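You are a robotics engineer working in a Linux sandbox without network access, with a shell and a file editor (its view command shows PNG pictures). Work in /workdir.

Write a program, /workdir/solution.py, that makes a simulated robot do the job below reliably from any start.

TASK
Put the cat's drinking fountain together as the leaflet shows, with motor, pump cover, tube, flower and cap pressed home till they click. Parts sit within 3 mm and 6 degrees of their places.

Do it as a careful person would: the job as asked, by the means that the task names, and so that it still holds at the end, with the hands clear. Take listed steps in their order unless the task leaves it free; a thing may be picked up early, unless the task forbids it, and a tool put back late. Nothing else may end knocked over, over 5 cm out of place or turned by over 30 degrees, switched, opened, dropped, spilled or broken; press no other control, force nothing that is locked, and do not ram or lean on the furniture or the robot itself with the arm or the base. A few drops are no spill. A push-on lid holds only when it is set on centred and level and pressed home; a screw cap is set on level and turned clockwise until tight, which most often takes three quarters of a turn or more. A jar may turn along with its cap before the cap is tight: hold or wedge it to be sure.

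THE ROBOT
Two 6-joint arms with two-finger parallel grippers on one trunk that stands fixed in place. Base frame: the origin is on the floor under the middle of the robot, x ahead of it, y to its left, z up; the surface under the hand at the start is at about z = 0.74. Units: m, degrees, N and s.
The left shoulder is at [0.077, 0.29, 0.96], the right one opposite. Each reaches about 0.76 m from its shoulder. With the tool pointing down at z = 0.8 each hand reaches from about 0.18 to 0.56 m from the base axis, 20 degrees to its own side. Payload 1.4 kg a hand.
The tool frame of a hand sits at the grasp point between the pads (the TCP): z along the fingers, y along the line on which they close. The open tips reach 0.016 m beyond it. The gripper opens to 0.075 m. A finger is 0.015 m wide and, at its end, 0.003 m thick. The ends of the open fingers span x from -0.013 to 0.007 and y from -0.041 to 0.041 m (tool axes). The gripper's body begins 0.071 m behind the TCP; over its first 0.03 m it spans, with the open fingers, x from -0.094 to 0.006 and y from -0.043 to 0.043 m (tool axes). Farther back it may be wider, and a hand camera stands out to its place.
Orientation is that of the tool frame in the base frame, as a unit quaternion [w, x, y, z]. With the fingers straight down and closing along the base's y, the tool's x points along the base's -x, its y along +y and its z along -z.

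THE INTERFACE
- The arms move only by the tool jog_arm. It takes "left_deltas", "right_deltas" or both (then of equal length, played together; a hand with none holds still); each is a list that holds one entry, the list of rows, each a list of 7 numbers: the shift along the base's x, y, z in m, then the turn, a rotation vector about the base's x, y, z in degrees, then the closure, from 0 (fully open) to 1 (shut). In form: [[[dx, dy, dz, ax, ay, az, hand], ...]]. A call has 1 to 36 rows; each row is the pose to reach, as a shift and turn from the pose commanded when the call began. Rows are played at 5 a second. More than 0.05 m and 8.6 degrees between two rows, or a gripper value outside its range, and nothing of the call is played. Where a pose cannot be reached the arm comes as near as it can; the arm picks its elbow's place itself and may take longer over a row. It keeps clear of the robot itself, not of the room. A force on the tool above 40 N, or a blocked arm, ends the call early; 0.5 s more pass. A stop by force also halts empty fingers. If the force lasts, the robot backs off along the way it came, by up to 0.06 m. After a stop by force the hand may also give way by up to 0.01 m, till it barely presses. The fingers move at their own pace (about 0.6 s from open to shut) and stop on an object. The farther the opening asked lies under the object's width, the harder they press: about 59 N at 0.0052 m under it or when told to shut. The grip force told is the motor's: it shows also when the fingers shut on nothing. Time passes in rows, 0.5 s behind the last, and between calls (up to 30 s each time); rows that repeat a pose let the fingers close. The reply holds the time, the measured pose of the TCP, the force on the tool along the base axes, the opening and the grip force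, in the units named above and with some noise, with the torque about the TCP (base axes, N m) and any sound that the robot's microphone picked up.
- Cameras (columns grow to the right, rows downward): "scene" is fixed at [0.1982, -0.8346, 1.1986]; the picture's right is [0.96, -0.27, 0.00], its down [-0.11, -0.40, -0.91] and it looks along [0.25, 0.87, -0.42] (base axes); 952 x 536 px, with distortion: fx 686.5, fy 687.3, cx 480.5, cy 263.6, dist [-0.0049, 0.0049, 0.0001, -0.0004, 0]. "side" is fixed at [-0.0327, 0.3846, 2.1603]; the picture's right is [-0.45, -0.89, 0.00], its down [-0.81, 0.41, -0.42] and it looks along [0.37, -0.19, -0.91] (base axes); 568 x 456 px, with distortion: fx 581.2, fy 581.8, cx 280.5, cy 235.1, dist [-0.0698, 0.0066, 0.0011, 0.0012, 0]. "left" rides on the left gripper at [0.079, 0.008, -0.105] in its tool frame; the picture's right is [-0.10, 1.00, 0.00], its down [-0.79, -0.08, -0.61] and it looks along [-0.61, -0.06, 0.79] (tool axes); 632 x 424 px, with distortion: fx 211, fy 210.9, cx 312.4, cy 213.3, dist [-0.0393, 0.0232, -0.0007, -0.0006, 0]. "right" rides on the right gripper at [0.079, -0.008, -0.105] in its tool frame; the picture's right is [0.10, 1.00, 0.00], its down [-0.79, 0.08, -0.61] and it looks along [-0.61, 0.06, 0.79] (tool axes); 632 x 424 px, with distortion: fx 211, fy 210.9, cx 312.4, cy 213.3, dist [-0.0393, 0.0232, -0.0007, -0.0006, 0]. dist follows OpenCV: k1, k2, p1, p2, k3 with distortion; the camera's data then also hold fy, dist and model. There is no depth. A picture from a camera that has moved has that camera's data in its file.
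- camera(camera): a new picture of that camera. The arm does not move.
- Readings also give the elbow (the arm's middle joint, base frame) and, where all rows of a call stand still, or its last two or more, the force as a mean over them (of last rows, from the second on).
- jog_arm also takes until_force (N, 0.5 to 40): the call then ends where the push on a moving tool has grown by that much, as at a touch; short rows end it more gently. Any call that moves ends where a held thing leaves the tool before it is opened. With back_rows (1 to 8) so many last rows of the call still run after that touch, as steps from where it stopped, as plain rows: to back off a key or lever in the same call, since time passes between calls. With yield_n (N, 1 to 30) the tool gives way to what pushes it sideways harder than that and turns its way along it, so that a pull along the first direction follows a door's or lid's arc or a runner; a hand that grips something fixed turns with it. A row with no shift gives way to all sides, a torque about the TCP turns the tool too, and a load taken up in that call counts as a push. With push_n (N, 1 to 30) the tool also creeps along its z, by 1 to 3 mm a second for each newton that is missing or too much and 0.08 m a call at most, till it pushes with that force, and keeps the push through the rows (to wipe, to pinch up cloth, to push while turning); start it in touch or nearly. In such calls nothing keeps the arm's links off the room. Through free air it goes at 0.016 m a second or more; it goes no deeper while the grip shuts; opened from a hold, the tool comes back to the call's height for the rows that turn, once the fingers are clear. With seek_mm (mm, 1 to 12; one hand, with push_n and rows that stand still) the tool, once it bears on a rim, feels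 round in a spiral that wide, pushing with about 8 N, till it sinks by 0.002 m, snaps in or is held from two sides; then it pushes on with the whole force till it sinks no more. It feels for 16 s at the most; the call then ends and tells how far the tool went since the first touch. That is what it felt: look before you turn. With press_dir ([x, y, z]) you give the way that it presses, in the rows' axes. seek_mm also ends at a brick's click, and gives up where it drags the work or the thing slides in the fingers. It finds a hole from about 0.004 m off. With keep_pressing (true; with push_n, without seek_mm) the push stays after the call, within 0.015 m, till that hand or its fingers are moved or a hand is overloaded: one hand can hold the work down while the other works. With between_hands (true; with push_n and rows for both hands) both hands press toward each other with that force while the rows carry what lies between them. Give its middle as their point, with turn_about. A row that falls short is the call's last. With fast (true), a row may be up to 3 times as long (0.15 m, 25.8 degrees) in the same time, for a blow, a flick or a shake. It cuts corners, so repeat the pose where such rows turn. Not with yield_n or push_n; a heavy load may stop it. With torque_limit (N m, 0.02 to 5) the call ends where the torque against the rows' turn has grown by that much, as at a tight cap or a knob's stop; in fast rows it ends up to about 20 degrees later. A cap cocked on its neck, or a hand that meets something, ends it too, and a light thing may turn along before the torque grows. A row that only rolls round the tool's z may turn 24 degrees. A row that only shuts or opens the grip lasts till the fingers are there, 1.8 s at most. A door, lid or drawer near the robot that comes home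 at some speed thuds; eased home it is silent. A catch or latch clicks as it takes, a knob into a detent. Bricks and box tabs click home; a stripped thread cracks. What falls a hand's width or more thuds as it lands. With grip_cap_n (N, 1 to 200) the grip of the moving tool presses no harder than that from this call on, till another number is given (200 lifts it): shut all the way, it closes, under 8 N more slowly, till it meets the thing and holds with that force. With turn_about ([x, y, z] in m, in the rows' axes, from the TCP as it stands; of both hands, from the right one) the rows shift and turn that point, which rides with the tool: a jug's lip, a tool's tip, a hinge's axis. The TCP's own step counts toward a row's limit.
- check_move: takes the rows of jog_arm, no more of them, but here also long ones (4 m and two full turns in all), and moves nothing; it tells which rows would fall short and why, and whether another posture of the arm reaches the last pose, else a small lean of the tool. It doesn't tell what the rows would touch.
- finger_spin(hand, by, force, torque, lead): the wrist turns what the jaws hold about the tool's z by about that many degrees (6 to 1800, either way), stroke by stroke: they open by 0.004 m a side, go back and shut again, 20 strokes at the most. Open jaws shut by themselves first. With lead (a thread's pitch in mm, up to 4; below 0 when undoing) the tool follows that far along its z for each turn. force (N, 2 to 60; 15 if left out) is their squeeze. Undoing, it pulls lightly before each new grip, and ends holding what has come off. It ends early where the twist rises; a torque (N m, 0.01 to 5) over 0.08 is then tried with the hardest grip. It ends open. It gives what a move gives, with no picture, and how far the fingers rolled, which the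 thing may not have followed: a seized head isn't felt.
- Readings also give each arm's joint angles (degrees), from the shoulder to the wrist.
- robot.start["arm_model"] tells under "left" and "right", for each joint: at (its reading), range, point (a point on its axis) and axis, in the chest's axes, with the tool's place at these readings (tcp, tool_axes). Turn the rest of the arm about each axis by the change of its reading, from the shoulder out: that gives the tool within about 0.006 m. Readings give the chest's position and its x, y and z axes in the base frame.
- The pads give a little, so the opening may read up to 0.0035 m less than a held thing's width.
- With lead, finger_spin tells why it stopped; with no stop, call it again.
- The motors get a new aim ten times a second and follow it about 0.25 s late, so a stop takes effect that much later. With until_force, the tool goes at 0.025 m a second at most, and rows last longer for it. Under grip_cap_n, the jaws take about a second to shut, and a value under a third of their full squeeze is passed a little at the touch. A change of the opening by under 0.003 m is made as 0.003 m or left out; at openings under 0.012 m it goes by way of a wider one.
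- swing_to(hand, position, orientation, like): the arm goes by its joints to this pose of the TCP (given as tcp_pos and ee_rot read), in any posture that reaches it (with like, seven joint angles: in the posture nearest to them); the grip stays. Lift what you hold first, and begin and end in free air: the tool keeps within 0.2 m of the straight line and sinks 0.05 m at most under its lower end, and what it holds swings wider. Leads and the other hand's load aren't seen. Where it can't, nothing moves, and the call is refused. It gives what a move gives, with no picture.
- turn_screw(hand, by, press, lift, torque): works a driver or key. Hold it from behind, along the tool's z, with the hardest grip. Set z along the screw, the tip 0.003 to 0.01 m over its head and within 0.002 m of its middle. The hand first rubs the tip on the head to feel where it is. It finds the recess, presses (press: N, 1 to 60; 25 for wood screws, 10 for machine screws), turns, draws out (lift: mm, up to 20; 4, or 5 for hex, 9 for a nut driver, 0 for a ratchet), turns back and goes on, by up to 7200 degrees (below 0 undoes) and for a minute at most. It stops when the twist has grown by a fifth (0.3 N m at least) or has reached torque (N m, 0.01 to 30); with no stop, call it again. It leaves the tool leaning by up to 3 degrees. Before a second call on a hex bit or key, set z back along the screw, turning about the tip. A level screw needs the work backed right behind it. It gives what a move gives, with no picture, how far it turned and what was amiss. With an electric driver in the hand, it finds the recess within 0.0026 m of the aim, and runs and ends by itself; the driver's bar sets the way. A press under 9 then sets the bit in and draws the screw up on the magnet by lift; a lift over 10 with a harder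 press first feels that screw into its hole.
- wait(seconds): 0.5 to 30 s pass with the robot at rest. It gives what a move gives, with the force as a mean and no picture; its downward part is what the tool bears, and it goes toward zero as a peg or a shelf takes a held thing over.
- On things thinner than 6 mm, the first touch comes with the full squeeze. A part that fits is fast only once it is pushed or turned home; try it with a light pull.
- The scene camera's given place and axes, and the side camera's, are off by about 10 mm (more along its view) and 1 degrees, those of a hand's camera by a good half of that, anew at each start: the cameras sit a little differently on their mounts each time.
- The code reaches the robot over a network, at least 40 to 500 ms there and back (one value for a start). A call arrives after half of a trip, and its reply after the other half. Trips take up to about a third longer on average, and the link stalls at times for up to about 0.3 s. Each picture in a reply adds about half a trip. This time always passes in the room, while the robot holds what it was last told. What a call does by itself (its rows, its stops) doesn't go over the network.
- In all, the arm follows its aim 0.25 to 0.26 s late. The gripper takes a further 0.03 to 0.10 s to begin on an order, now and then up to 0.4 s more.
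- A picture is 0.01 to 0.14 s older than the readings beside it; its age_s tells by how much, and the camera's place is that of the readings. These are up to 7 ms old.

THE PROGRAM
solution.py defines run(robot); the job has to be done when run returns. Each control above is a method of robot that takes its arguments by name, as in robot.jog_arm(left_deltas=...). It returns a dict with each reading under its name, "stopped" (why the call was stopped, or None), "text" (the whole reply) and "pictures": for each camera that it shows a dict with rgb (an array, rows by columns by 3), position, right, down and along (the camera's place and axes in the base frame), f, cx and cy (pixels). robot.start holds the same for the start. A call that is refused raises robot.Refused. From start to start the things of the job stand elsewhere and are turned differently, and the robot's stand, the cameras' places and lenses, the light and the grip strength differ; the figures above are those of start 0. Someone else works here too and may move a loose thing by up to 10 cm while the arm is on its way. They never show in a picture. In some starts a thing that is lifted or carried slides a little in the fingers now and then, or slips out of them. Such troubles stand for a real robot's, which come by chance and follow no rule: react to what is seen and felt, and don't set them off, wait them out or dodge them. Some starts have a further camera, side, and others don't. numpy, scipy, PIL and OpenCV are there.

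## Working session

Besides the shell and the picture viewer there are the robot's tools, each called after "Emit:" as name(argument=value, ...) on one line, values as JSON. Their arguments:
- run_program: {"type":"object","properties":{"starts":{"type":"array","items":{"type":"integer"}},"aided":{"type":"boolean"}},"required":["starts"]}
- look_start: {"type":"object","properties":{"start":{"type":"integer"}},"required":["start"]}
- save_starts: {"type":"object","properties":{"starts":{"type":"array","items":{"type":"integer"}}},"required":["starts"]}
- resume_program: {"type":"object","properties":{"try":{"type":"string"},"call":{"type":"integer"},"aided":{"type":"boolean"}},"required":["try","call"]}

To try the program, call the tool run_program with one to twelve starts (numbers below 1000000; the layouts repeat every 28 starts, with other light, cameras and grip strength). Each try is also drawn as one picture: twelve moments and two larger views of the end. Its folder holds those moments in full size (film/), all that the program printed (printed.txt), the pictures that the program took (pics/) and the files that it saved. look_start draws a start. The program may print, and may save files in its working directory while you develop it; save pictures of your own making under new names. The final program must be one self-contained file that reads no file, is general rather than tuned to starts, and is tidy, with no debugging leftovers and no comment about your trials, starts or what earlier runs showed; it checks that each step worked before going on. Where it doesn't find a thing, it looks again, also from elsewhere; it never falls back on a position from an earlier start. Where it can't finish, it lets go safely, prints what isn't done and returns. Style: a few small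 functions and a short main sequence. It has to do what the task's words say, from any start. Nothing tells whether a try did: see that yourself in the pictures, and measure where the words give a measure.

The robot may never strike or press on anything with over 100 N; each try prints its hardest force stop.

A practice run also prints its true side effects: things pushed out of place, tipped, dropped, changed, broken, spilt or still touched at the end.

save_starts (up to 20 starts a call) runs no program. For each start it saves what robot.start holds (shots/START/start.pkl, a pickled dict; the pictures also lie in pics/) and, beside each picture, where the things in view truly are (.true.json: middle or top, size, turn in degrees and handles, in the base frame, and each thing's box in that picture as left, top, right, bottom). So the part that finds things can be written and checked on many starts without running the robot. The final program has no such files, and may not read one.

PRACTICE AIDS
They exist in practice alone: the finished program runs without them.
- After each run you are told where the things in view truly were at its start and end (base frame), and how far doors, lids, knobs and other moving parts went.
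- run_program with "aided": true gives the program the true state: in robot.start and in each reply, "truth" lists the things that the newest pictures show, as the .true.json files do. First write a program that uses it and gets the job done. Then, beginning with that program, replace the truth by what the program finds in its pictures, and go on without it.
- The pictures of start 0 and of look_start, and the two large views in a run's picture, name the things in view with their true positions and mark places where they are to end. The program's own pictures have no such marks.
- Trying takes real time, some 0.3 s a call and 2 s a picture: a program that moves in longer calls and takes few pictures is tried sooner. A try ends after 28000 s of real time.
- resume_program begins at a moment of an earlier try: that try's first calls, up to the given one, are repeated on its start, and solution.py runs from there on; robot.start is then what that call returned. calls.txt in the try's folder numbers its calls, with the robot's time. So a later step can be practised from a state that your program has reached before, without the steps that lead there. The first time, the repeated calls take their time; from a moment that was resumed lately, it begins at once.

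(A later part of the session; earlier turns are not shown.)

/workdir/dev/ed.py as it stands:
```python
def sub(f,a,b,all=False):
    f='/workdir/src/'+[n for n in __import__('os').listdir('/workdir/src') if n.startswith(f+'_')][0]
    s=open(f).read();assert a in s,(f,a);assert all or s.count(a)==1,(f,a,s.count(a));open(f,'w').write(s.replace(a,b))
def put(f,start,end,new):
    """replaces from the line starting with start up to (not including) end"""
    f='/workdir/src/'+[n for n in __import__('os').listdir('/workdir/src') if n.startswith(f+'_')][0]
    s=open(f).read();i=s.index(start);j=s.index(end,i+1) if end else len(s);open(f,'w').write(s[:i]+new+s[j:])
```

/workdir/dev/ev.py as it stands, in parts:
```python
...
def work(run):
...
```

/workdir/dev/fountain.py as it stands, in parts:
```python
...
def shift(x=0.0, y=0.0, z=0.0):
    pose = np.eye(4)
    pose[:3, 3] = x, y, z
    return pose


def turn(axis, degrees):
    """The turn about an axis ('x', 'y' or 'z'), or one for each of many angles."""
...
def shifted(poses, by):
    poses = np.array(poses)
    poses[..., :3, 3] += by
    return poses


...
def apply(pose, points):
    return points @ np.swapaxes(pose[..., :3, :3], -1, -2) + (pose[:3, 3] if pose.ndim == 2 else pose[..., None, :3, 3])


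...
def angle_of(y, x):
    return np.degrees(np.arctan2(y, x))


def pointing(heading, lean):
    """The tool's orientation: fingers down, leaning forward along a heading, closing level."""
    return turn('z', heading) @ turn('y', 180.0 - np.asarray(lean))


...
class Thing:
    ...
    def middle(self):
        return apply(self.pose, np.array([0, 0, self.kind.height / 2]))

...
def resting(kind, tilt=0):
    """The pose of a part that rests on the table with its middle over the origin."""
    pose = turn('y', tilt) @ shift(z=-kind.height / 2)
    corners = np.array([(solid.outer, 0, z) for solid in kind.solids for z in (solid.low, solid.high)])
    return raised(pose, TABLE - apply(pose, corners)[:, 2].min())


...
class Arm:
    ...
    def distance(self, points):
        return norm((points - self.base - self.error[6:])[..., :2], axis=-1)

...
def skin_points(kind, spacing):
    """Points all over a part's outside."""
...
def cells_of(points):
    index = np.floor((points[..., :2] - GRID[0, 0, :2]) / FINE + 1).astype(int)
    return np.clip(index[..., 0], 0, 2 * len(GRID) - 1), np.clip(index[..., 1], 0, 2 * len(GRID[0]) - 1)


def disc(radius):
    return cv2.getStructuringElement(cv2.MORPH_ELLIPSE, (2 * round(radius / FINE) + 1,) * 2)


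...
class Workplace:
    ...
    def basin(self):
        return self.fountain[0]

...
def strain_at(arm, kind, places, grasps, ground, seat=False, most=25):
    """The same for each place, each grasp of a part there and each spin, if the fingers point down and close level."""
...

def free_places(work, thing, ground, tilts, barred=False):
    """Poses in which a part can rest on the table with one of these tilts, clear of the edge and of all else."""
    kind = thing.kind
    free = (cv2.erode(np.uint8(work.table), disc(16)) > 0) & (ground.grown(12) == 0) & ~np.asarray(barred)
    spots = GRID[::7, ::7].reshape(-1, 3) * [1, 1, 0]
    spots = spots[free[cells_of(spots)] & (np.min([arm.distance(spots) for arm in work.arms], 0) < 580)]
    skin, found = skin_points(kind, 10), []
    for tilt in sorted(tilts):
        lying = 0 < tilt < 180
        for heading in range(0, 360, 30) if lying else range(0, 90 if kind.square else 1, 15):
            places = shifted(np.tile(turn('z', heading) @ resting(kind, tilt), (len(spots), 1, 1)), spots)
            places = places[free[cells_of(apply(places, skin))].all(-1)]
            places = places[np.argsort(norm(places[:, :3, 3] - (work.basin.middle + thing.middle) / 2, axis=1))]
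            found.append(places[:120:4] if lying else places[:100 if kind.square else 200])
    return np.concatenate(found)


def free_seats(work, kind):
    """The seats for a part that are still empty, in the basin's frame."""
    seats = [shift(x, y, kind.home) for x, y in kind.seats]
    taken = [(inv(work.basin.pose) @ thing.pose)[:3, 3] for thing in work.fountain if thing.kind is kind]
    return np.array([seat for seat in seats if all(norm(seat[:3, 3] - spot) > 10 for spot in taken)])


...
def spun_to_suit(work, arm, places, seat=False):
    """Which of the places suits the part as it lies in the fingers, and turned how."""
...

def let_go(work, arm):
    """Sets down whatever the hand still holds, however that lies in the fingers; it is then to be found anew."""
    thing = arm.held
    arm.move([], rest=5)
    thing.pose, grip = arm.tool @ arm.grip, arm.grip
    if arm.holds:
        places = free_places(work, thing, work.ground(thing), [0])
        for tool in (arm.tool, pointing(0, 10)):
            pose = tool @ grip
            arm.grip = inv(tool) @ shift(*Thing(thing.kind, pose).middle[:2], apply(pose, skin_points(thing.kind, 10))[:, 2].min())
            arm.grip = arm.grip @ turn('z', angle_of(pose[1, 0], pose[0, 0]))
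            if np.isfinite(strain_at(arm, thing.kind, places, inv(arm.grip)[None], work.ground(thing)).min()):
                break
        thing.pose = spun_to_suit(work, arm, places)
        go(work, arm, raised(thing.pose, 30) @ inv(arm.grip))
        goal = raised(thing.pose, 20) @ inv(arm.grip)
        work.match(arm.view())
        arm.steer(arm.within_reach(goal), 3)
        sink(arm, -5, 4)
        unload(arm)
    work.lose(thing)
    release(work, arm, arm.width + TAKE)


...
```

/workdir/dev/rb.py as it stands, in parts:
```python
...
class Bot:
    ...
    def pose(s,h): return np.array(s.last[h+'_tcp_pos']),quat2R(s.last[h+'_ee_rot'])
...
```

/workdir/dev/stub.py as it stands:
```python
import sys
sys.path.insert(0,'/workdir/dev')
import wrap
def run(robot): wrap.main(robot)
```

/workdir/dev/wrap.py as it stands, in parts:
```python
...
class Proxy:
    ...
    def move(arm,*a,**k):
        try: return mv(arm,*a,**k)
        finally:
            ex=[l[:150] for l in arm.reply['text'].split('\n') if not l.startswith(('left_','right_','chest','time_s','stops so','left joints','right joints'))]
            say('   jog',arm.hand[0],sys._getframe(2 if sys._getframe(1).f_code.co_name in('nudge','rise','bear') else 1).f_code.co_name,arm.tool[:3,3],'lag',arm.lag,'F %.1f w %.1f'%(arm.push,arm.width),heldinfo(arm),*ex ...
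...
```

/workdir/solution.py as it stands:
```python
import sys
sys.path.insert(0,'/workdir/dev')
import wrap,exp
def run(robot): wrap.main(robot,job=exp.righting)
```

Emit:
run_program(starts=[45,46,47,58], aided=true)

```text
start 45: the program ran to its end; ended at 1203 s after 484 calls; force stops 0; side effects: none; picture: runs/033_start45/film.png
truly, at the start (base frame, m): fountain basin middle [0.485, -0.021, 0.775], turned -103.0 degrees; pump rotor middle [0.335, 0.355, 0.754], turned 19.0 degrees; pump sleeve middle [0.368, 0.445, 0.756], turned 7.0 degrees; level float middle [0.38, -0.238, 0.749], turned -53.0 degrees; mineral cartridge middle [0.327, -0.184, 0.761], turned -19.0 degrees; filter holder middle [0.582, 0.345, 0.753], turned -68.0 degrees; carbon filter middle [0.322, -0.055, 0.748], turned -71.0 degrees; carbon filter middle [0.49, -0.193, 0.748], turned -172.0 degrees; carbon filter middle [0.552, -0.238, 0.748], turned 171.0 degrees; carbon filter middle [0.433, 0.192, 0.748], turned -155.0 degrees; drinking dish middle [0.567, -0.362, 0.757], turned -4.0 degrees; pump motor middle [0.347, 0.051, 0.755], turned -104.0 degrees; pump cover middle [0.338, 0.238, 0.757], turned 46.0 degrees; riser tube middle [0.337, 0.138, 0.752], turned 107.0 degrees; flower spout middle [0.365, -0.346, 0.753], turned 123.0 degrees; bubbler cap middle [0.344, -0.129, 0.748], turned -147.0 degrees
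truly, at the end (base frame, m): fountain basin middle [0.485, -0.021, 0.775], turned -103.0 degrees; pump rotor middle [0.319, 0.339, 0.755], turned -42.0 degrees; pump sleeve middle [0.318, 0.454, 0.756], turned 35.0 degrees; level float middle [0.315, -0.327, 0.749], turned -120.0 degrees; mineral cartridge middle [0.314, -0.276, 0.761], turned 76.0 degrees; filter holder middle [0.582, 0.345, 0.753], turned -68.0 degrees; carbon filter middle [0.322, -0.055, 0.748], turned -71.0 degrees; carbon filter middle [0.49, -0.193, 0.748], turned -172.0 degrees; carbon filter middle [0.552, -0.238, 0.748], turned 171.0 degrees; carbon filter middle [0.433, 0.192, 0.748], turned -155.0 degrees; drinking dish middle [0.567, -0.362, 0.757], turned -4.0 degrees; pump motor middle [0.347, 0.051, 0.755], turned -104.0 degrees; pump cover middle [0.338, 0.238, 0.757], turned 46.0 degrees; riser tube middle [0.337, 0.138, 0.752], turned 107.0 degrees; flower spout middle [0.305, -0.218, 0.753], turned 142.0 degrees; bubbler cap middle [0.344, -0.129, 0.748], turned -147.0 degrees
cartridge #108-184 true [(157, [539, -580, 769])] [180] [90] [] => [(0, [314, -276, 761])] []
flower #208-217 true [(0, [495, -535, 753])] [] => [(0, [495, -535, 753])] []
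sleeve #244-286 true [(90, [349, 602, 768])] [90] [] => [(0, [318, 454, 756])] []
float #310-353 true [(90, [452, -501, 753])] [90] [] => [(0, [315, -327, 749])] []
upset rotor no way to tip
rotor #391-436 true [(90, [400, 536, 751])] [74] [] => [(0, [319, 339, 755])] []
upset flower no way to tip
flower #473-484 true [(0, [305, -218, 753])] [] => [(0, [305, -218, 753])] []
calls 484 real 850 cpu 100

start 46: the program ran to its end; ended at 1572 s after 687 calls; force stops 0; side effects: none; picture: runs/033_start46/film.png
truly, at the start (base frame, m): fountain basin middle [0.527, -0.088, 0.775], turned -91.0 degrees; pump rotor middle [0.376, 0.074, 0.754], turned 111.0 degrees; pump sleeve middle [0.446, 0.054, 0.756], turned -117.0 degrees; level float middle [0.395, -0.239, 0.749], turned 9.0 degrees; mineral cartridge middle [0.452, -0.255, 0.761], turned -177.0 degrees; filter holder middle [0.547, 0.258, 0.753], turned -81.0 degrees; carbon filter middle [0.438, -0.546, 0.748], turned 163.0 degrees; carbon filter middle [0.385, -0.041, 0.748], turned 100.0 degrees; carbon filter middle [0.56, -0.303, 0.748], turned -74.0 degrees; carbon filter middle [0.573, -0.23, 0.748], turned -156.0 degrees; drinking dish middle [0.635, -0.455, 0.757], turned -158.0 degrees; pump motor middle [0.371, -0.147, 0.755], turned -35.0 degrees; pump cover middle [0.4, 0.333, 0.757], turned -148.0 degrees; riser tube middle [0.365, 0.178, 0.752], turned 99.0 degrees; flower spout middle [0.373, -0.367, 0.753], turned 82.0 degrees; bubbler cap middle [0.408, -0.445, 0.748], turned 143.0 degrees
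truly, at the end (base frame, m): fountain basin middle [0.527, -0.088, 0.775], turned -91.0 degrees; pump rotor middle [0.348, 0.253, 0.755], turned 96.0 degrees; pump sleeve middle [0.446, 0.054, 0.756], turned -117.0 degrees; level float middle [0.395, -0.239, 0.749], turned 9.0 degrees; mineral cartridge middle [0.452, -0.255, 0.761], turned -177.0 degrees; filter holder middle [0.547, 0.258, 0.753], turned -81.0 degrees; carbon filter middle [0.438, -0.546, 0.748], turned 163.0 degrees; carbon filter middle [0.362, -0.077, 0.748], turned -81.0 degrees; carbon filter middle [0.56, -0.303, 0.748], turned -74.0 degrees; carbon filter middle [0.573, -0.23, 0.748], turned -156.0 degrees; drinking dish middle [0.635, -0.455, 0.757], turned -158.0 degrees; pump motor middle [0.376, -0.501, 0.755], turned -112.0 degrees; pump cover middle [0.376, 0.31, 0.757], turned -96.0 degrees; riser tube middle [0.365, 0.178, 0.752], turned 99.0 degrees; flower spout middle [0.373, -0.367, 0.753], turned 82.0 degrees; bubbler cap middle [0.349, -0.446, 0.748], turned -151.0 degrees
cap #109-189 true [(180, [515, -552, 748])] [180] [90] [] => [(0, [349, -446, 748])] []
motor #274-350 true [(159, [518, -528, 765])] [180] [90] [] => [(0, [376, -501, 755])] []
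pump cover #434-513 true [(141, [397, 315, 756])] [141] [90] [] => [(0, [376, 310, 757])] []
filter #577-624 true [(180, [517, -554, 748])] [180] [] => [] []
rotor #648-687 true [(74, [444, 119, 750])] [74] [] => [(0, [348, 253, 755])] []
calls 687 real 1178 cpu 130

start 47: the program ran to its end; ended at 1081 s after 515 calls; force stops 0; side effects: none; picture: runs/033_start47/film.png
truly, at the start (base frame, m): fountain basin middle [0.445, 0.089, 0.775], turned -4.0 degrees; pump rotor middle [0.371, 0.234, 0.754], turned -170.0 degrees; pump sleeve middle [0.438, 0.402, 0.756], turned -19.0 degrees; level float middle [0.424, -0.116, 0.749], turned 100.0 degrees; mineral cartridge middle [0.414, -0.032, 0.761], turned -8.0 degrees; filter holder middle [0.582, 0.445, 0.753], turned -80.0 degrees; carbon filter middle [0.287, 0.078, 0.748], turned 94.0 degrees; carbon filter middle [0.554, -0.127, 0.748], turned -6.0 degrees; carbon filter middle [0.534, -0.041, 0.748], turned 85.0 degrees; carbon filter middle [0.31, -0.049, 0.748], turned 37.0 degrees; drinking dish middle [0.618, -0.317, 0.757], turned 148.0 degrees; pump motor middle [0.434, 0.244, 0.755], turned -6.0 degrees; pump cover middle [0.529, 0.218, 0.757], turned 18.0 degrees; riser tube middle [0.382, 0.503, 0.752], turned -115.0 degrees; flower spout middle [0.417, -0.323, 0.753], turned 77.0 degrees; bubbler cap middle [0.361, -0.201, 0.748], turned 173.0 degrees
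truly, at the end (base frame, m): fountain basin middle [0.445, 0.089, 0.775], turned -4.0 degrees; pump rotor middle [0.308, 0.366, 0.755], turned -167.0 degrees; pump sleeve middle [0.462, -0.19, 0.756], turned 166.0 degrees; level float middle [0.427, -0.084, 0.749], turned 122.0 degrees; mineral cartridge middle [0.323, 0.183, 0.761], turned -99.0 degrees; filter holder middle [0.582, 0.445, 0.753], turned -80.0 degrees; carbon filter middle [0.287, 0.078, 0.748], turned 94.0 degrees; carbon filter middle [0.554, -0.127, 0.748], turned -6.0 degrees; carbon filter middle [0.534, -0.041, 0.748], turned 85.0 degrees; carbon filter middle [0.31, -0.049, 0.748], turned 37.0 degrees; drinking dish middle [0.618, -0.317, 0.757], turned 148.0 degrees; pump motor middle [0.434, 0.244, 0.755], turned -6.0 degrees; pump cover middle [0.529, 0.218, 0.757], turned 18.0 degrees; riser tube middle [0.382, 0.503, 0.752], turned -115.0 degrees; flower spout middle [0.496, -0.532, 0.753], turned 66.0 degrees; bubbler cap middle [0.361, -0.201, 0.748], turned 173.0 degrees
cartridge #86-199 true [(180, [310, -257, 761])] [180] [90] [90] [] => [(0, [323, 183, 761])] []
flower #222-233 true [(0, [333, -364, 753])] [] => [(0, [333, -364, 753])] []
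sleeve #259-304 true [(90, [323, -128, 768])] [90] [] => [(180, [462, -190, 756])] []
float #328-373 true [(90, [318, -157, 753])] [90] [] => [(0, [427, -84, 749])] []
upset rotor no way to tip
rotor #406-451 true [(74, [495, 344, 750])] [74] [] => [(0, [308, 366, 755])] []
upset flower the fingers did not close on the flower
flower #505-515 true [(0, [496, -532, 753])] [] => [(0, [496, -532, 753])] []
calls 515 real 791 cpu 111

start 58: the program ran to its end; ended at 1617 s after 729 calls; force stops 0; side effects: none; picture: runs/033_start58/film.png
truly, at the start (base frame, m): fountain basin middle [0.558, -0.034, 0.775], turned -94.0 degrees; pump rotor middle [0.375, 0.11, 0.754], turned -36.0 degrees; pump sleeve middle [0.506, 0.117, 0.756], turned -50.0 degrees; level float middle [0.389, 0.052, 0.749], turned 39.0 degrees; mineral cartridge middle [0.391, -0.053, 0.761], turned -22.0 degrees; filter holder middle [0.638, 0.303, 0.753], turned 89.0 degrees; carbon filter middle [0.457, -0.16, 0.748], turned 100.0 degrees; carbon filter middle [0.583, -0.17, 0.748], turned -171.0 degrees; carbon filter middle [0.499, -0.277, 0.748], turned -88.0 degrees; carbon filter middle [0.612, 0.106, 0.748], turned -46.0 degrees; drinking dish middle [0.591, -0.422, 0.757], turned 0.0 degrees; pump motor middle [0.387, -0.12, 0.755], turned -157.0 degrees; pump cover middle [0.415, 0.21, 0.757], turned 131.0 degrees; riser tube middle [0.454, 0.294, 0.752], turned -157.0 degrees; flower spout middle [0.422, -0.349, 0.753], turned 59.0 degrees; bubbler cap middle [0.366, -0.21, 0.748], turned 119.0 degrees
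truly, at the end (base frame, m): fountain basin middle [0.558, -0.034, 0.775], turned -94.0 degrees; pump rotor middle [0.348, 0.284, 0.755], turned -2.0 degrees; pump sleeve middle [0.506, 0.117, 0.756], turned -50.0 degrees; level float middle [0.389, 0.052, 0.749], turned 39.0 degrees; mineral cartridge middle [0.391, -0.053, 0.761], turned -22.0 degrees; filter holder middle [0.638, 0.303, 0.753], turned 89.0 degrees; carbon filter middle [0.362, -0.213, 0.748], turned 17.0 degrees; carbon filter middle [0.583, -0.17, 0.748], turned -171.0 degrees; carbon filter middle [0.499, -0.277, 0.748], turned -88.0 degrees; carbon filter middle [0.612, 0.106, 0.748], turned -46.0 degrees; drinking dish middle [0.591, -0.422, 0.757], turned 0.0 degrees; pump motor middle [0.465, -0.417, 0.755], turned 143.0 degrees; pump cover middle [0.375, -0.162, 0.757], turned 94.0 degrees; riser tube middle [0.454, 0.294, 0.752], turned -157.0 degrees; flower spout middle [0.422, -0.349, 0.753], turned 59.0 degrees; bubbler cap middle [0.344, -0.304, 0.748], turned 105.0 degrees
cap #112-195 true [(180, [451, -525, 748])] [180] [90] [] => [(0, [344, -304, 748])] []
motor #279-395 true [(180, [388, -494, 755])] [180] [90] [90] [] => [(0, [465, -417, 755])] []
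pump cover #457-536 true [(141, [455, -513, 756])] [141] [90] [] => [(0, [375, -162, 757])] []
filter #619-661 true [(180, [537, -579, 748])] [180] [] => [] []
rotor #686-729 true [(74, [489, 367, 750])] [74] [] => [(0, [348, 284, 755])] []
calls 729 real 1199 cpu 131
```

```bash
cd /workdir/dev; cat > /tmp/e5.py <<'E'
from ed import *
put('j','def let_go(','        thing.pose = spun_to_suit(work, arm, places)','''def footing(arm, tool):
    """The grip by which the held part would count as upright, with its lowest point for a foot, if the tool stood so."""
    thing = Thing(arm.held.kind, tool @ arm.grip)
    lowest = apply(thing.pose, skin_points(thing.kind, 10))[:, 2].min()
    return inv(tool) @ shift(*thing.middle[:2], lowest) @ turn('z', angle_of(thing.pose[1, 0], thing.pose[0, 0]))


def let_go(work, arm):
    """Sets down whatever the hand still holds, however that lies in the fingers; it is then to be found anew."""
    thing, ground = arm.held, work.ground(arm.held)
    arm.move([], rest=5)
    thing.pose = arm.tool @ arm.grip
    if arm.holds:
        places, grips = free_places(work, thing, ground, [0]), [footing(arm, arm.tool), footing(arm, pointing(0, 10))]
        arm.grip = grips[np.isfinite(strain_at(arm, thing.kind, places, inv(grips), ground)).any((0, 2)).argmax()]
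''')
E
PYTHONPATH=.:$PYTHONPATH python /tmp/e5.py; python -c "import lab"; python mock.py 0; cp stub.py ../solution.py; rm -rf ../src_bak6; cp -r ../src ../src_bak6
```

```text
The fountain is put together.
0 430 calls 23s
```

Emit:
run_program(starts=[55,58,79,62], aided=true)

```text
start 55: the program ran to its end; ended at 1446 s after 970 calls; force stops 0; side effects: none; picture: runs/034_start55/film.png
truly, at the start (base frame, m): fountain basin middle [0.5, 0.199, 0.775], turned 89.0 degrees; pump rotor middle [0.446, 0.426, 0.754], turned 98.0 degrees; pump sleeve middle [0.438, 0.341, 0.756], turned 74.0 degrees; level float middle [0.447, -0.265, 0.749], turned -93.0 degrees; mineral cartridge middle [0.48, -0.058, 0.761], turned 158.0 degrees; filter holder middle [0.566, 0.482, 0.753], turned 173.0 degrees; carbon filter middle [0.366, -0.269, 0.748], turned 108.0 degrees; carbon filter middle [0.412, -0.1, 0.748], turned -75.0 degrees; carbon filter middle [0.53, 0.071, 0.748], turned -104.0 degrees; carbon filter middle [0.36, 0.253, 0.748], turned -128.0 degrees; drinking dish middle [0.562, -0.182, 0.757], turned -86.0 degrees; pump motor middle [0.374, 0.182, 0.755], turned 161.0 degrees; pump cover middle [0.449, 0.064, 0.757], turned 140.0 degrees; riser tube middle [0.421, 0.519, 0.752], turned 123.0 degrees; flower spout middle [0.404, -0.184, 0.753], turned -50.0 degrees; bubbler cap middle [0.383, 0.061, 0.748], turned 57.0 degrees
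truly, at the end (base frame, m): fountain basin middle [0.498, 0.2, 0.775], turned 90.0 degrees; pump rotor middle [0.498, 0.2, 0.775], turned 62.0 degrees; pump sleeve middle [0.499, 0.199, 0.771], turned -14.0 degrees; level float middle [0.499, 0.15, 0.757], turned 86.0 degrees; mineral cartridge middle [0.5, 0.25, 0.769], turned 111.0 degrees; filter holder middle [0.497, 0.199, 0.813], turned -180.0 degrees; carbon filter middle [0.536, 0.16, 0.811], turned 153.0 degrees; carbon filter middle [0.46, 0.237, 0.811], turned -61.0 degrees; carbon filter middle [0.536, 0.237, 0.811], turned -105.0 degrees; carbon filter middle [0.46, 0.161, 0.811], turned -158.0 degrees; drinking dish middle [0.498, 0.2, 0.831], turned -90.0 degrees; pump motor middle [0.498, 0.2, 0.763], turned 147.0 degrees; pump cover middle [0.498, 0.2, 0.789], turned 154.0 degrees; riser tube middle [0.498, 0.2, 0.832], turned 23.0 degrees; flower spout middle [0.498, 0.2, 0.871], turned -8.0 degrees; bubbler cap middle [0.498, 0.2, 0.884], turned 115.0 degrees
Trying again: the tube lies badly in the fingers
The fountain is put together.
calls 970 real 1508 cpu 74

start 58: the program ran to its end; ended at 1639 s after 891 calls; force stops 0; side effects: none; picture: runs/034_start58/film.png
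truly, at the start (base frame, m): fountain basin middle [0.558, -0.034, 0.775], turned -94.0 degrees; pump rotor middle [0.375, 0.11, 0.754], turned -36.0 degrees; pump sleeve middle [0.506, 0.117, 0.756], turned -50.0 degrees; level float middle [0.389, 0.052, 0.749], turned 39.0 degrees; mineral cartridge middle [0.391, -0.053, 0.761], turned -22.0 degrees; filter holder middle [0.638, 0.303, 0.753], turned 89.0 degrees; carbon filter middle [0.457, -0.16, 0.748], turned 100.0 degrees; carbon filter middle [0.583, -0.17, 0.748], turned -171.0 degrees; carbon filter middle [0.499, -0.277, 0.748], turned -88.0 degrees; carbon filter middle [0.612, 0.106, 0.748], turned -46.0 degrees; drinking dish middle [0.591, -0.422, 0.757], turned 0.0 degrees; pump motor middle [0.387, -0.12, 0.755], turned -157.0 degrees; pump cover middle [0.415, 0.21, 0.757], turned 131.0 degrees; riser tube middle [0.454, 0.294, 0.752], turned -157.0 degrees; flower spout middle [0.422, -0.349, 0.753], turned 59.0 degrees; bubbler cap middle [0.366, -0.21, 0.748], turned 119.0 degrees
truly, at the end (base frame, m): fountain basin middle [0.438, -0.018, 0.775], turned -97.0 degrees; pump rotor middle [0.437, -0.018, 0.775], turned -67.0 degrees; pump sleeve middle [0.438, -0.018, 0.771], turned -11.0 degrees; level float middle [0.445, 0.031, 0.757], turned 57.0 degrees; mineral cartridge middle [0.432, -0.067, 0.769], turned 47.0 degrees; filter holder middle [0.439, -0.019, 0.813], turned 83.0 degrees; carbon filter middle [0.405, 0.022, 0.811], turned 123.0 degrees; carbon filter middle [0.397, -0.052, 0.811], turned -148.0 degrees; carbon filter middle [0.472, -0.061, 0.811], turned -51.0 degrees; carbon filter middle [0.48, 0.013, 0.811], turned -84.0 degrees; drinking dish middle [0.439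, -0.019, 0.83], turned 83.0 degrees; pump motor middle [0.438, -0.018, 0.763], turned -134.0 degrees; pump cover middle [0.438, -0.018, 0.789], turned 109.0 degrees; riser tube middle [0.438, -0.018, 0.832], turned 52.0 degrees; flower spout middle [0.438, -0.018, 0.871], turned 106.0 degrees; bubbler cap middle [0.438, -0.018, 0.884], turned 141.0 degrees
Trying again: the cartridge is not where it was
Trying again: something has been moved
The fountain is put together.
calls 891 real 1615 cpu 81

start 79: the program ran to its end; ended at 1515 s after 802 calls; force stops 0; side effects: none; picture: runs/034_start79/film.png
truly, at the start (base frame, m): fountain basin middle [0.538, -0.067, 0.775], turned -172.0 degrees; pump rotor middle [0.405, -0.192, 0.754], turned 163.0 degrees; pump sleeve middle [0.513, 0.104, 0.756], turned 180.0 degrees; level float middle [0.373, 0.098, 0.749], turned -65.0 degrees; mineral cartridge middle [0.686, -0.301, 0.761], turned -37.0 degrees; filter holder middle [0.636, 0.325, 0.753], turned -128.0 degrees; carbon filter middle [0.459, -0.274, 0.748], turned -158.0 degrees; carbon filter middle [0.593, -0.271, 0.748], turned 43.0 degrees; carbon filter middle [0.597, -0.203, 0.748], turned -93.0 degrees; carbon filter middle [0.62, 0.078, 0.748], turned -82.0 degrees; drinking dish middle [0.481, -0.422, 0.757], turned -3.0 degrees; pump motor middle [0.464, 0.289, 0.755], turned -113.0 degrees; pump cover middle [0.42, 0.176, 0.757], turned 30.0 degrees; riser tube middle [0.44, 0.375, 0.752], turned -5.0 degrees; flower spout middle [0.39, -0.038, 0.753], turned -88.0 degrees; bubbler cap middle [0.466, -0.189, 0.748], turned -163.0 degrees
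truly, at the end (base frame, m): fountain basin middle [0.449, -0.054, 0.775], turned -177.0 degrees; pump rotor middle [0.449, -0.054, 0.775], turned -178.0 degrees; pump sleeve middle [0.449, -0.054, 0.771], turned 166.0 degrees; level float middle [0.499, -0.051, 0.757], turned -100.0 degrees; mineral cartridge middle [0.401, -0.056, 0.77], turned -35.0 degrees; filter holder middle [0.45, -0.054, 0.813], turned -177.0 degrees; carbon filter middle [0.414, -0.093, 0.811], turned -111.0 degrees; carbon filter middle [0.49, -0.091, 0.811], turned 90.0 degrees; carbon filter middle [0.41, -0.019, 0.811], turned -60.0 degrees; carbon filter middle [0.487, -0.015, 0.811], turned -109.0 degrees; drinking dish middle [0.45, -0.054, 0.83], turned 3.0 degrees; pump motor middle [0.449, -0.054, 0.763], turned -155.0 degrees; pump cover middle [0.449, -0.054, 0.789], turned 17.0 degrees; riser tube middle [0.449, -0.054, 0.832], turned -48.0 degrees; flower spout middle [0.449, -0.054, 0.871], turned -94.0 degrees; bubbler cap middle [0.449, -0.054, 0.884], turned -130.0 degrees
Trying again: the right hand met something
The fountain is put together.
calls 802 real 1464 cpu 74

start 62: the program ran to its end; ended at 1926 s after 938 calls; force stops 0; side effects: none; picture: runs/034_start62/film.png
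truly, at the start (base frame, m): fountain basin middle [0.512, -0.069, 0.775], turned -94.0 degrees; pump rotor middle [0.449, 0.189, 0.754], turned 19.0 degrees; pump sleeve middle [0.363, -0.041, 0.756], turned -48.0 degrees; level float middle [0.382, 0.052, 0.749], turned 54.0 degrees; mineral cartridge middle [0.403, -0.235, 0.761], turned 96.0 degrees; filter holder middle [0.574, 0.274, 0.753], turned 95.0 degrees; carbon filter middle [0.474, -0.216, 0.748], turned 24.0 degrees; carbon filter middle [0.51, -0.299, 0.748], turned -134.0 degrees; carbon filter middle [0.593, -0.242, 0.748], turned 161.0 degrees; carbon filter middle [0.623, 0.072, 0.748], turned -25.0 degrees; drinking dish middle [0.689, -0.407, 0.757], turned -8.0 degrees; pump motor middle [0.387, 0.187, 0.755], turned -155.0 degrees; pump cover middle [0.467, 0.087, 0.757], turned 163.0 degrees; riser tube middle [0.522, 0.12, 0.752], turned 91.0 degrees; flower spout middle [0.426, -0.353, 0.753], turned -63.0 degrees; bubbler cap middle [0.34, -0.253, 0.748], turned -3.0 degrees
truly, at the end (base frame, m): fountain basin middle [0.42, -0.073, 0.775], turned -96.0 degrees; pump rotor middle [0.42, -0.073, 0.775], turned -20.0 degrees; pump sleeve middle [0.42, -0.073, 0.771], turned -54.0 degrees; level float middle [0.425, -0.023, 0.757], turned 43.0 degrees; mineral cartridge middle [0.416, -0.122, 0.769], turned -107.0 degrees; filter holder middle [0.42, -0.074, 0.813], turned 84.0 degrees; carbon filter middle [0.455, -0.115, 0.811], turned -163.0 degrees; carbon filter middle [0.387, -0.032, 0.811], turned 176.0 degrees; carbon filter middle [0.379, -0.108, 0.81], turned -160.0 degrees; carbon filter middle [0.462, -0.041, 0.811], turned -42.0 degrees; drinking dish middle [0.42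, -0.074, 0.83], turned -6.0 degrees; pump motor middle [0.42, -0.073, 0.763], turned 169.0 degrees; pump cover middle [0.42, -0.073, 0.789], turned 157.0 degrees; riser tube middle [0.42, -0.073, 0.832], turned 39.0 degrees; flower spout middle [0.42, -0.073, 0.871], turned -27.0 degrees; bubbler cap middle [0.42, -0.073, 0.884], turned 7.0 degrees
Trying again: something has been moved
Trying again: the right arm was stopped
Trying again: something has been moved
The fountain is put together.
calls 938 real 1890 cpu 80
```

```bash
cd /workdir/dev; for s in 55 58 79 62; do echo == $s; grep "TROUBLE\|LOSE\|ASTRAY\|examined\|LET_GO\|stopped\|left the\|DRAG" ../runs/034_start$s/trace.txt | cut -c1-210; done
```

```text
== 55
#219 TROUBLE Trouble the tube lies badly in the fingers
#219 LET_GO  left
#232 LOSE tube [372. 676. 778.] true off [ -2.  -6. -26.]
== 58
#79 LOSE cartridge [389.4 -54.5 761.2] true off [19.6 58.5 -0.2]
#79 TROUBLE Trouble the cartridge is not where it was
#84 LOSE cartridge [406.7   6.  761. ] true off [ 2.3 -2.   0. ]
#93  examined cartridge 0 true 0 [ 3.3 -1.6  0. ]
#319 TROUBLE Moved something has been moved
== 79
#742 TROUBLE Blocked the right hand met something
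== 62
#313 TROUBLE Moved something has been moved
#661    jog r travel [ 455.  -528.4  838.8] lag [0. 0. 0.] F -1.0 w 0.0 relerr [  3.7   7.  -61.8] foot 60.9/0 tilt 2.0/0 stopped in row 5 (right hand): the held thing left the tool; the commanded pose is now t
#661 TROUBLE Trouble the right arm was stopped
#661 LET_GO  right
#662 LOSE dish [ 457.8 -530.   818.4] true off [  3.2   5.  -61.4]
#718 LOSE cap [ 340.  -274.8  747.8] true off [ 0.  21.8  0.2]
#718 TROUBLE Moved something has been moved
#723 LOSE cap [ 334.2 -255.4  747.8] true off [5.8 2.4 0.2]
#730  examined cap 0 true 0 [2.8 2.1 0.2]
```

```bash
cd /workdir/dev; ./q 034_start55 196 250 150; echo; ./q 034_start79 728 750 150
```

```text
#196 l sink [497.5 199.4 790.2] L[-0.9 1.2 -0.2] F 1.0 w 55.3 e[-0.4 0.3 -0.3] f19.0/18 t0.1/1
#197 l sink [497.3 199.1 788.] L[-0.7 1.5 -0.5] F 0.9 w 55.3 e[-0.2 0.6 -1.1] f16.8/16 t0.1/1
#198 l sink [497.5 200.1 786.5] L[-0.9 0.5 -1.5] F 4.7 w 55.3 e[-0.3 -0.4 -0.6] f15.3/15 t0.1/1
#199 l sink [497.1 199.4 785.9] L[-0.5 1.2 -3.4] F 8.0 w 55.3 e[0.1 0.3 0.] f14.7/15 t0.1/1
#200 l unload [497.6 199.9 787.1] L[-1. 0.7 -0.2] F 1.8 w 55.3 e[-0.5 -0.2 -1.2] f15.9/15 t0.1/1
#201 @l [-0. 0.3 -0.3 0. -0.3 -0.] h0.68 e[-0.2 -0.3 -1.2] f15.9/15 t0.5/1 basi 331/75
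#201 RELEASE left 66
#202 l set_fingers [496.2 200.7 785.7] L[0.3 0.1 1.] F 0.3 w 66.1 e[1.1 -0.8 0.] f14.7/15 t0.4/0
#203 l release [496.4 201.1 811.] L[0.1 -0.2 2.7] F -0.9 w 66.1 
#203 CHECK_SEAT left
#204 @l [-0.5 -0.2 -0.6 0.1 -0.2 -0.1] basi 574/68
#204 seated sleeve off [-1. -1. -0.1] ([0.755, 0.787], 0, -16.0) 89.0 check 132/0.79 0.7 [0.1 -0.8 -0.4 0.5 -0.3 0.] due 0
#204 SEARCH 
#204 NEXT_MOVE tube[420.7 520.5 751.8] None
#204 plan left lean -60 r 423 joints [-43. 48. 89. 46. 57. -104.] to [344. 312. 740.] False
#204 PICK left tube[420.7 520.5 751.8] [-9.5 0. 63.2]
#205 l travel [406.3 542.1 815.] L[0.7 -0.1 -0.6] F 0.2 w 66.1 
#206 l set_fingers [406.7 541.7 814.5] L[-0.4 0.4 0.5] F -0.1 w 34.3 
#207 @l [1.2 -0.2 -0.8 0.1 -0.6 0.1] basi 165/61
#208 l steer [407.9 542.6 785.8] L[-1.7 1.2 -0.9] F 0.8 w 34.3 
#209 @l [0.4 -0.3 1. 0.2 -0.3 0.] basi 109/49
#210 l steer [405.2 544.3 783.8] L[-1.3 2.1 -0.1] F 0.6 w 34.3 
#211 @l [0.4 0.2 -0.4 0.1 -0.3 -0.] basi 107/48
#212 l steer [406.9 544.8 760.] L[-2.1 1.7 -0.7] F 0.4 w 34.3 
#213 @l [-0.6 0.7 0. -0. -0.2 -0.] basi 102/47
#214 l steer [405.8 543. 757.9] L[-1.1 2.7 0.9] F -0.7 w 34.3 
#215 l steer [406.2 544.7 759.] L[-0.5 2.1 1.3] F -0.2 w 34.3 
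#216 @l [-0.1 0.5 0.4 0.1 -0.2 -0.] basi 84/57
#217 l set_fingers [406.3 545.8 760.] L[-0.7 1.5 0.8] F 0.4 w 16.7 
#218 l pick [406.6 545.9 776.7] L[-1. 1.4 4.1] F -1.1 w 16.7 e[-1.7 -4. -1.2] f31.8/11 t94.2/94
#219 @l [0.2 -0.3 -0.7 0. -0.1 -0.] h0.95 e[-0.8 -4.7 -0.6] f31.4/11 t94.6/94 basi 109/68
#219 PUT_DOWN left [344. 312. 740.]
#219 TROUBLE Trouble the tube lies badly in the fingers
#219 LET_GO left
#220 l let_go [406.9 545.6 776.1] L[-1.1 1.4 4.] F -0.8 w 16.7 e[-0.9 -4.7 -0.7] f31.5/11 t94.6/94
#222 l travel [356.1 654.8 817.7] L[-2. 2.1 1.] F -0.8 w 16.7 e[-4. -8.8 -32.1] f57.9/45 t0.4/82
#223 @l [-0.6 -0.7 -0. -0.3 -0.1 -0.1] h0.95 e[-3.4 -8.1 -32.] f57.8/45 t0.5/82 
#224 l steer [355.3 655.2 780.2] L[-0.1 0.3 -0.6] F 0.9 w 16.7 e[-2.1 -8.1 -31.8] f20.6/9 t0.1/83
#224 SINK left -5 4
#225 l sink [355.7 654.9 773.] L[-0.5 0.7 -0.4] F 0.9 w 16.7 e[-2.5 -7.7 -31.6] f13.4/1 t0.1/83
#226 l sink [355.4 655. 766.6] L[-0.2 0.5 -1.] F 5.9 w 16.7 e[-2.3 -7.9 -29.1] f6.9/-1 t0.4/87
#227 l sink [353.9 655.4 763.8] L[-5.8 -8.7 -7.1] F 4.9 w 16.7 e[0.2 -8.4 -28.2] f4.1/-1 t0.4/89
#228 l sink [355.4 655.7 759.9] L[-0.3 -0.4 -0.8] F 5.2 w 16.7 e[-1. -8.6 -27.5] f0.3/-7 t0.5/94
#229 l sink [355. 655.4 759.2] L[-6.2 -7.8 -8.] F 6.7 w 16.7 e[-0.8 -8.4 -26.6] f-0.6/-7 t0.5/94
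#230 l sink [354.4 655.3 757.8] L[-7.6 -10.2 -11.] F 15.3 w 16.7 e[-0.2 -8.3 -25.3] f-1.9/-7 t0.4/94
#231 l unload [354.7 654.6 760.1] L[-6.2 -7.4 -4.9] F 1.3 w 16.7 e[-1.5 -7.6 -26.5] f0.4/-7 t0.4/94
#232 l unload [354.8 655.9 760.8] L[0.2 -0.8 0.5] F -0.7 w 16.7 e[-2.4 -7.9 -27.4] f1.2/-7 t0.1/94
#232 LOSE tube [372. 676. 778.] true off [-2. -6. -26.]
#232 RELEASE left 32.7
#233 l set_fingers [354.9 656.5 761.4] L[0.1 -1.4 -0.1] F 0.4 w 32.6 e[2.5 -12.5 -28.] f1.8/-10 t0.1/94
#234 l release [354.2 656.8 799.5] L[0.7 -1.7 -0.1] F -1.4 w 32.6 
#234 SEARCH 
#235 l travel [433.2 513.8 939.3] L[-0.2 -0.4 0.5] F -0.6 w 32.6 
#236 l set_fingers [433.2 513.7 939.5] L[0. 0.1 -0.2] F 0.1 w 75.0 
#237 @l [0.2 -0.6 2.1 -0.1 0.4 0.] basi 90/99
#238 l travel [432.3 516.3 939.6] L[-0. -1.2 0.3] F -0.3 w 75.0 
#239 @l [0.3 -0.4 0.1 -0. 0.3 0.] basi 89/100
#239 NEXT_MOVE tube[376.9 672.5 751.6] None
#239 plan left lean -45 r 461 joints [-51. 37. 129. -38. 89. -2.] to [344. 312. 740.] False
#239 PICK left tube[376.9 672.5 751.6] [-7.8 0. 65.6]
#240 l travel [356.2 650.4 808.8] L[2.4 0.8 1.2] F -1.1 w 75.0 
#241 l set_fingers [356.3 650.2 809.1] L[-0.1 0.2 -0.2] F -0.4 w 33.7 
#242 @l [-0.2 -0.4 -2.5 -0.1 -0.4 -0.] 
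#243 l steer [360.1 650.5 782.9] L[-1. 0.7 -0.6] F 0.9 w 33.7 
#244 @l [0.1 0.2 0.2 -0.1 -0.2 0.1] 
#245 l steer [359.7 651.5 758.] L[-0.7 0. -1.1] F 1.2 w 33.7 
#246 @l [-0.4 0.3 -0.3 -0. -0.2 0.] 
#247 l set_fingers [359.3 651.8 757.8] L[-0.7 0. -1.2] F 0.3 w 16.8 
#248 l pick [359.6 652.3 777.7] L[-1. -0.5 -1.1] F -2.0 w 16.7 e[-4.8 -5.1 -1.] f34.2/9 t93.9/94
#249 @l [0.2 -0.7 0.8 -0.1 0.1 -0.1] h0.87 e[-5.1 -4.2 -1.7] f34.9/9 t93.7/94 
#249 PUT_DOWN left [344. 312. 740.]
#250 l travel [344.4 320.6 860.6] L[0.6 -1.5 -1.1] F 0.5 w 16.7 e[-0.4 0.4 0.7] f55.0/56 t0.3/1

#728 r set_fingers [443.8 -56.7 899.4] L[0.3 0.8 0.5] F -0.6 w 24.5 
#729 r press_on [444.1 -56.4 919.6] L[0. 0.5 1.3] F -0.7 w 24.5 
#729 CHECK_SEAT right
#730 @r [-0.4 0.4 -0.3 -0.2 -0.1 -0.] basi 541/80
#730 seated flower off [-0.4 -0.5 -0.2] ([0.857, 0.884], 0, -94.0) -177.0 check 67/0.96 1.2 [-0.9 0.7 -0.7 0.5 0. 0.1] due 0
#730 SEARCH 
#730 NEXT_MOVE cap[460.9 -190.6 747.5] None
#730 plan right lean 20 r 412 joints [15. 41. 101. 21. 89. -3.] to [0. 0. 136.] True
#730 PICK right cap[460.9 -190.6 747.5] [-3.6 -1. 21.6]
#731 r travel [457.4 -191.7 873.5] L[-0.1 0.6 -0.3] F -0.2 w 24.5 
#732 r set_fingers [457.5 -191.9 873.5] L[-0.1 0.2 0.] F 0.0 w 38.5 
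#733 @r [-0.7 -0.7 4. -0.2 -0.6 0.] basi 718/77
#734 r steer [457.9 -192.1 787.3] L[0.4 0.8 -1.] F 0.7 w 38.5 
#735 @r [0.2 -0.4 -0.1 -0.1 -0.3 0.] basi 378/67
#736 r steer [459.1 -191.2 761.4] L[-0.4 0.5 -1.1] F 1.0 w 38.5 
#737 @r [-1.3 -0.7 2.9 -0.5 -0.1 -0.] basi 221/61 cap 55/59
#738 r steer [457.8 -190.9 761.3] L[2.3 1.2 -1.1] F 4.1 w 38.5 
#739 r steer [458. -191. 761.2] L[4.8 2.1 -1.1] F 6.7 w 38.5 
#740 r steer [458.2 -190.8 761.2] L[7.1 2.8 -1.1] F 7.2 w 38.5 
#741 r steer [458.1 -190.6 761.3] L[9.5 3.3 -1.2] F 8.2 w 38.5 
#742 r relax [457.4 -191.3 761.4] L[0.6 0.8 -0.7] F 4.1 w 38.5 
#742 TROUBLE Blocked the right hand met something
#742 SEARCH 
#742 NEXT_MOVE cap[464.1 -189.1 747.6] None
#742 plan right lean 15 r 417 joints [15. 47. 90. 33. 97. 27.] to [0. 0. 136.] True
#742 PICK right cap[464.1 -189.1 747.6] [-2.8 0.7 21.5]
#743 r travel [461.6 -187. 870.6] L[0.4 -0.6 0.2] F -0.2 w 38.5 
#744 r set_fingers [461.6 -186.8 870.6] L[0. -0.1 0.] F 0.2 w 38.5 
#745 @r [2. 1.3 -3.5 0. 0.1 -0.] basi 440/80
#746 r steer [458.9 -189.8 787.3] L[-0.7 -0.4 -1.] F 0.5 w 38.5 
#747 @r [-0.8 0.2 0.3 0. -0.2 0.] basi 296/83
#748 r steer [457. -191.1 761.1] L[0.9 0.3 -0.7] F 0.7 w 38.5 
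#749 r steer [460.4 -190. 760.9] L[-0.8 -0.2 -0.4] F 0.9 w 38.5 
#750 r steer [457.7 -191.3 760.2] L[0.2 0.7 0.6] F -0.5 w 38.5 
```

```bash
cd /workdir/dev; for s in 45 46 47 58; do grep -A40 "PUT_DOWN" ../runs/033_start$s/trace.txt | grep "LOSE" | awk '{$1="";print}' | cut -c1-90 | awk -F'true off' '{split($2,a,/[][ ]+/); d=sqrt(a[2]^2+a[3]^2); if (d>12) print $0}'; done | head -30
```

```text
 LOSE cartridge [ 519.2 -572.5 761. ] true off [19.8 -7.5 8. ]
 LOSE sleeve [371.8 590.5 767.9] true off [-22.8 11.5 0.1]
 LOSE motor [ 503.6 -525.6 754.9] true off [14.4 -2.4 10.1]
 LOSE motor [ 501.7 -525. 755. ] true off [16.3 -3. 10. ]
 LOSE filter [ 371.9 -107.8 760.6] true off [ -9.9 30.8 -12.6]
 LOSE rotor [427.9 114.2 750.3] true off [16.1 4.8 -0.3]
 LOSE cartridge [ 315.9 -278. 761. ] true off [-5.9 21. 0. ]
 LOSE flower [ 346.1 -361.5 758.8] true off [-13.1 -2.5 -5.8]
 LOSE pump cover [ 372.2 -164.2 759.9] true off [14.8 13.2 0.1]
 LOSE pump cover [ 456.3 -528.3 756.9] true off [-1.3 15.3 -0.9]
 LOSE filter [ 483.5 -162.5 760.6] true off [-2.5 15.5 -0.6]
 LOSE filter [ 372.2 -247.4 760.6] true off [-10.2 34.4 -12.6]
```

```bash
cd /workdir/dev; cat t12.py | head -40; time python t12.py 2>&1 | tail -15 | cut -c1-200
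```

```text
# planner dry run for fallen parts
from t11 import world
from lab import *
import time
from multiprocessing import Pool
def job(i):
    out=[]
    for k in (MOTOR,ROTOR,COVER,SLEEVE,CARTRIDGE,FLOAT,FILTER,FLOWER,CAP):
        for tilt in k.tilts[1:]:
            w=world(i);w.basin.pose=shifted(w.basin.pose,basin_shift(w)) if 0 else w.basin.pose
            b=w.basin.middle;w.basin.pose=shifted(w.basin.pose,[min(0,480-b[0]),0,0])
            for s in STEPS[:STEPS.index(k)]:
                t=next(t for t in w.loose if t.kind is s);w.loose.remove(t);t.pose=w.basin.pose@free_seats(w,s)[0];w.fountain.append(t)
            t=next(t for t in w.loose if t.kind is k)
            w.loose=[u for u in w.loose if u is t or norm(u.middle-w.basin.middle)>135]
            if norm(t.middle-w.basin.middle)<135:t.pose=free_places(w,t,w.ground(t),[0])[0]
            t.pose=shift(*t.middle[:2])@turn('z',np.random.default_rng(i).uniform(0,360))@resting(k,tilt);o='';t0=time.time()
            for _ in range(6):
                m=next_move(w,t)
                if m is None:o+='FAIL';break
                T=t.pose@m.grasp;o+='%s%.0f'%(m.arm.hand[0],angle_of(-T[2,0],-T[2,2]))
                if m.is_seat:o+='S';break
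                t.pose=m.place;o+='>%.0f '%np.degrees(np.arccos(np.clip(m.place[2,2],-1,1)));t.pose=at_rest(t,t.middle[:2])
            out.append('%s%d: %s (%.0fs)'%(k.name[-5:],tilt,o,time.time()-t0))
    return i,out
if __name__=='__main__':
    for i,o in Pool(2).imap(job,list(map(int,sys.argv[1:]))):print(i,' | '.join(o))
Still running in the background as job /tmp/bash_jobs.1000/5cf16f1a2144 (pid 14322).
```

```bash
kill -- -$(cat /tmp/bash_jobs.1000/5cf16f1a2144/pid); sleep 1; ps aux | grep -c "t12.py"; ps aux --sort=-%cpu | head -5 | cut -c1-150; cd /workdir/dev; cat > /tmp/e6.py <<'E'
from ed import *
put('i','def free_places(','def free_seats(','''def free_places(work, thing, ground, tilts, barred=False):
    """Poses in which a part can rest on the table with one of these tilts, clear of all else and of the edge: it may roll."""
    kind, skin, found = thing.kind, skin_points(thing.kind, 10), []
    spots = GRID[::7, ::7].reshape(-1, 3) * [1, 1, 0]
    spots = spots[np.min([arm.distance(spots) for arm in work.arms], 0) < 580]
    for tilt in sorted(tilts):
        lying = 0 < tilt < 180
        free = cv2.erode(np.uint8(work.table), disc(36 if kind.tumbles and tilt > 45 else 16)) > 0
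        free &= (ground.grown(12) == 0) & ~np.asarray(barred)
        for heading in range(0, 360, 30) if lying else range(0, 90 if kind.square else 1, 15):
            places = np.array([shift(*spot) for spot in spots[free[cells_of(spots)]]]).reshape(-1, 4, 4)
            places = places @ turn('z', heading) @ resting(kind, tilt)
            places = places[free[cells_of(apply(places, skin))].all(-1)]
            places = places[np.argsort(norm(places[:, :3, 3] - (work.basin.middle + thing.middle) / 2, axis=1))]
            found.append(places[:120:4] if lying else places[:100 if kind.square else 200])
    return np.concatenate(found)


''')
sub('i','''            places = np.array([shift(*spot) for spot in spots[free[cells_of(spots)]]]).reshape(-1, 4, 4)
            places = places @ turn('z', heading) @ resting(kind, tilt)
            places = places[free[cells_of(apply(places, skin))].all(-1)]
''','''            places = shifted(np.tile(turn('z', heading) @ resting(kind, tilt), (len(spots), 1, 1)), spots)[free[cells_of(spots)]]
            places = places[free[cells_of(apply(places, skin))].all(-1)]
''')
E
PYTHONPATH=.:$PYTHONPATH python /tmp/e6.py; time timeout 550 python t12.py 0 5 9 14 2>&1 | cut -c1-700
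```

```text
1
USER       PID %CPU %MEM    VSZ   RSS TTY      STAT START   TIME COMMAND
root         1  0.5  0.3  67180 15048 ?        S<Ll 00:38   4:40 /process_api --firecracker-init --addr 0.0.0.0:2024 --max-ws-buffer-size 32768 --bloc
root     13260  0.3  0.0      0     0 ?        I    14:17   0:21 [kdamond.0]
agent    14326  0.0  0.0      0     0 ?        Z    15:51   0:00 [python3.13] <defunct>
0 motor90: r50>0 r20S (3s) | motor180: l45>102 r10>90 l50>0 l10S (8s) | rotor74: l18>74 l49>0 l10S (11s) | rotor180: l50>102 l4>74 l49>0 l10S (11s) | cover90: r40>20 r20S (4s) | cover141: l35>102 l50>0 l10S (5s) | leeve90: l25>24 l10S (3s) | ridge90: r50>0 r20S (4s) | ridge180: r50>102 r-35>0 r20S (4s) | float90: r50>0 r10>0 l10S (5s) | ilter90: r50>0 r10S (4s) | ilter180: r-25>102 r15>90 r-40>0 r10S (8s) | lower47: r32>0 r25S (3s) | lower180: r-40>84 r-2>0 r25S (4s) | cap90: r-30>22 r25S (4s) | cap180: r-25>102 r20>90 r-20>22 r25S (9s)
5 motor90: r30>21 r20S (3s) | motor180: l-25>102 l10>90 l-40>0 l15S (7s) | rotor74: l-18>0 l15S (5s) | rotor180: l-25>102 l16>74 l-19>0 l15S (11s) | cover90: l-25>20 l15S (3s) | cover141: l-12>102 l5>90 l-40>0 l15S (8s) | leeve90: l-10>24 l15S (4s) | ridge90: FAIL (4s) | ridge180: l50>102 l-35>0 l10>0 r15S (6s) | float90: l30>90 r50>0 r10>0 l10S (8s) | ilter90: l15>90 l-40>0 l10S (7s) | ilter180: l-20>102 l25>90 l-40>0 l10S (8s) | lower47: r-12>0 r20S (3s) | lower180: r-40>84 l-12>0 l20S (3s) | cap90: r-20>22 r20S (4s) | cap180: r50>102 r-20>22 r20S (5s)
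9 motor90: l20>90 r-40>0 r15S (7s) | motor180: l45>102 l-15>21 l15S (5s) | rotor74: l-9>9 l15S (6s) | rotor180: l-25>102 l6>74 l-19>0 l15S (11s) | cover90: l-20>20 l15S (4s) | cover141: l-7>102 l5>90 r50>0 r15S (10s) | leeve90: l-20>24 l15S (4s) | ridge90: r-20>13 r15S (5s) | ridge180: r-25>102 r25>90 r-35>0 r15S (9s) | float90: r10>90 l50>0 l15S (7s) | ilter90: r10>90 r-40>0 r15S (7s) | ilter180: r50>102 r-20>27 r15S (5s) | lower47: r-7>0 r20S (3s) | lower180: r-40>84 r28>18 r20S (3s) | cap90: r-20>22 r20S (4s) | cap180: r-25>102 r25>90 r-20>22 r20S (9s)
14 motor90: r-20>21 r25S (4s) | motor180: r-20>102 r15>90 r-40>0 r25S (7s) | rotor74: l-18>0 l10S (5s) | rotor180: l-25>102 l6>74 l-19>0 l10S (11s) | cover90: l-25>20 l10S (4s) | cover141: l-12>102 l5>90 l-40>0 l10S (9s) | leeve90: l10>90 l-35>0 l10S (7s) | ridge90: r-20>13 r25S (5s) | ridge180: r-25>102 r30>90 r-35>0 r25S (8s) | float90: r-5>90 r50>0 r15>0 l10S (9s) | ilter90: r-20>27 r15S (4s) | ilter180: r-20>102 r15>90 r-40>0 r15S (7s) | lower47: r-12>0 r10>0 l15S (5s) | lower180: r-40>84 r18>18 l15S (3s) | cap90: r-20>22 l25S (4s) | cap180: r50>102 r-20>22 r10>0 l15S (7s)
real	3m8.908s
user	5m15.031s
sys	0m48.309s
```

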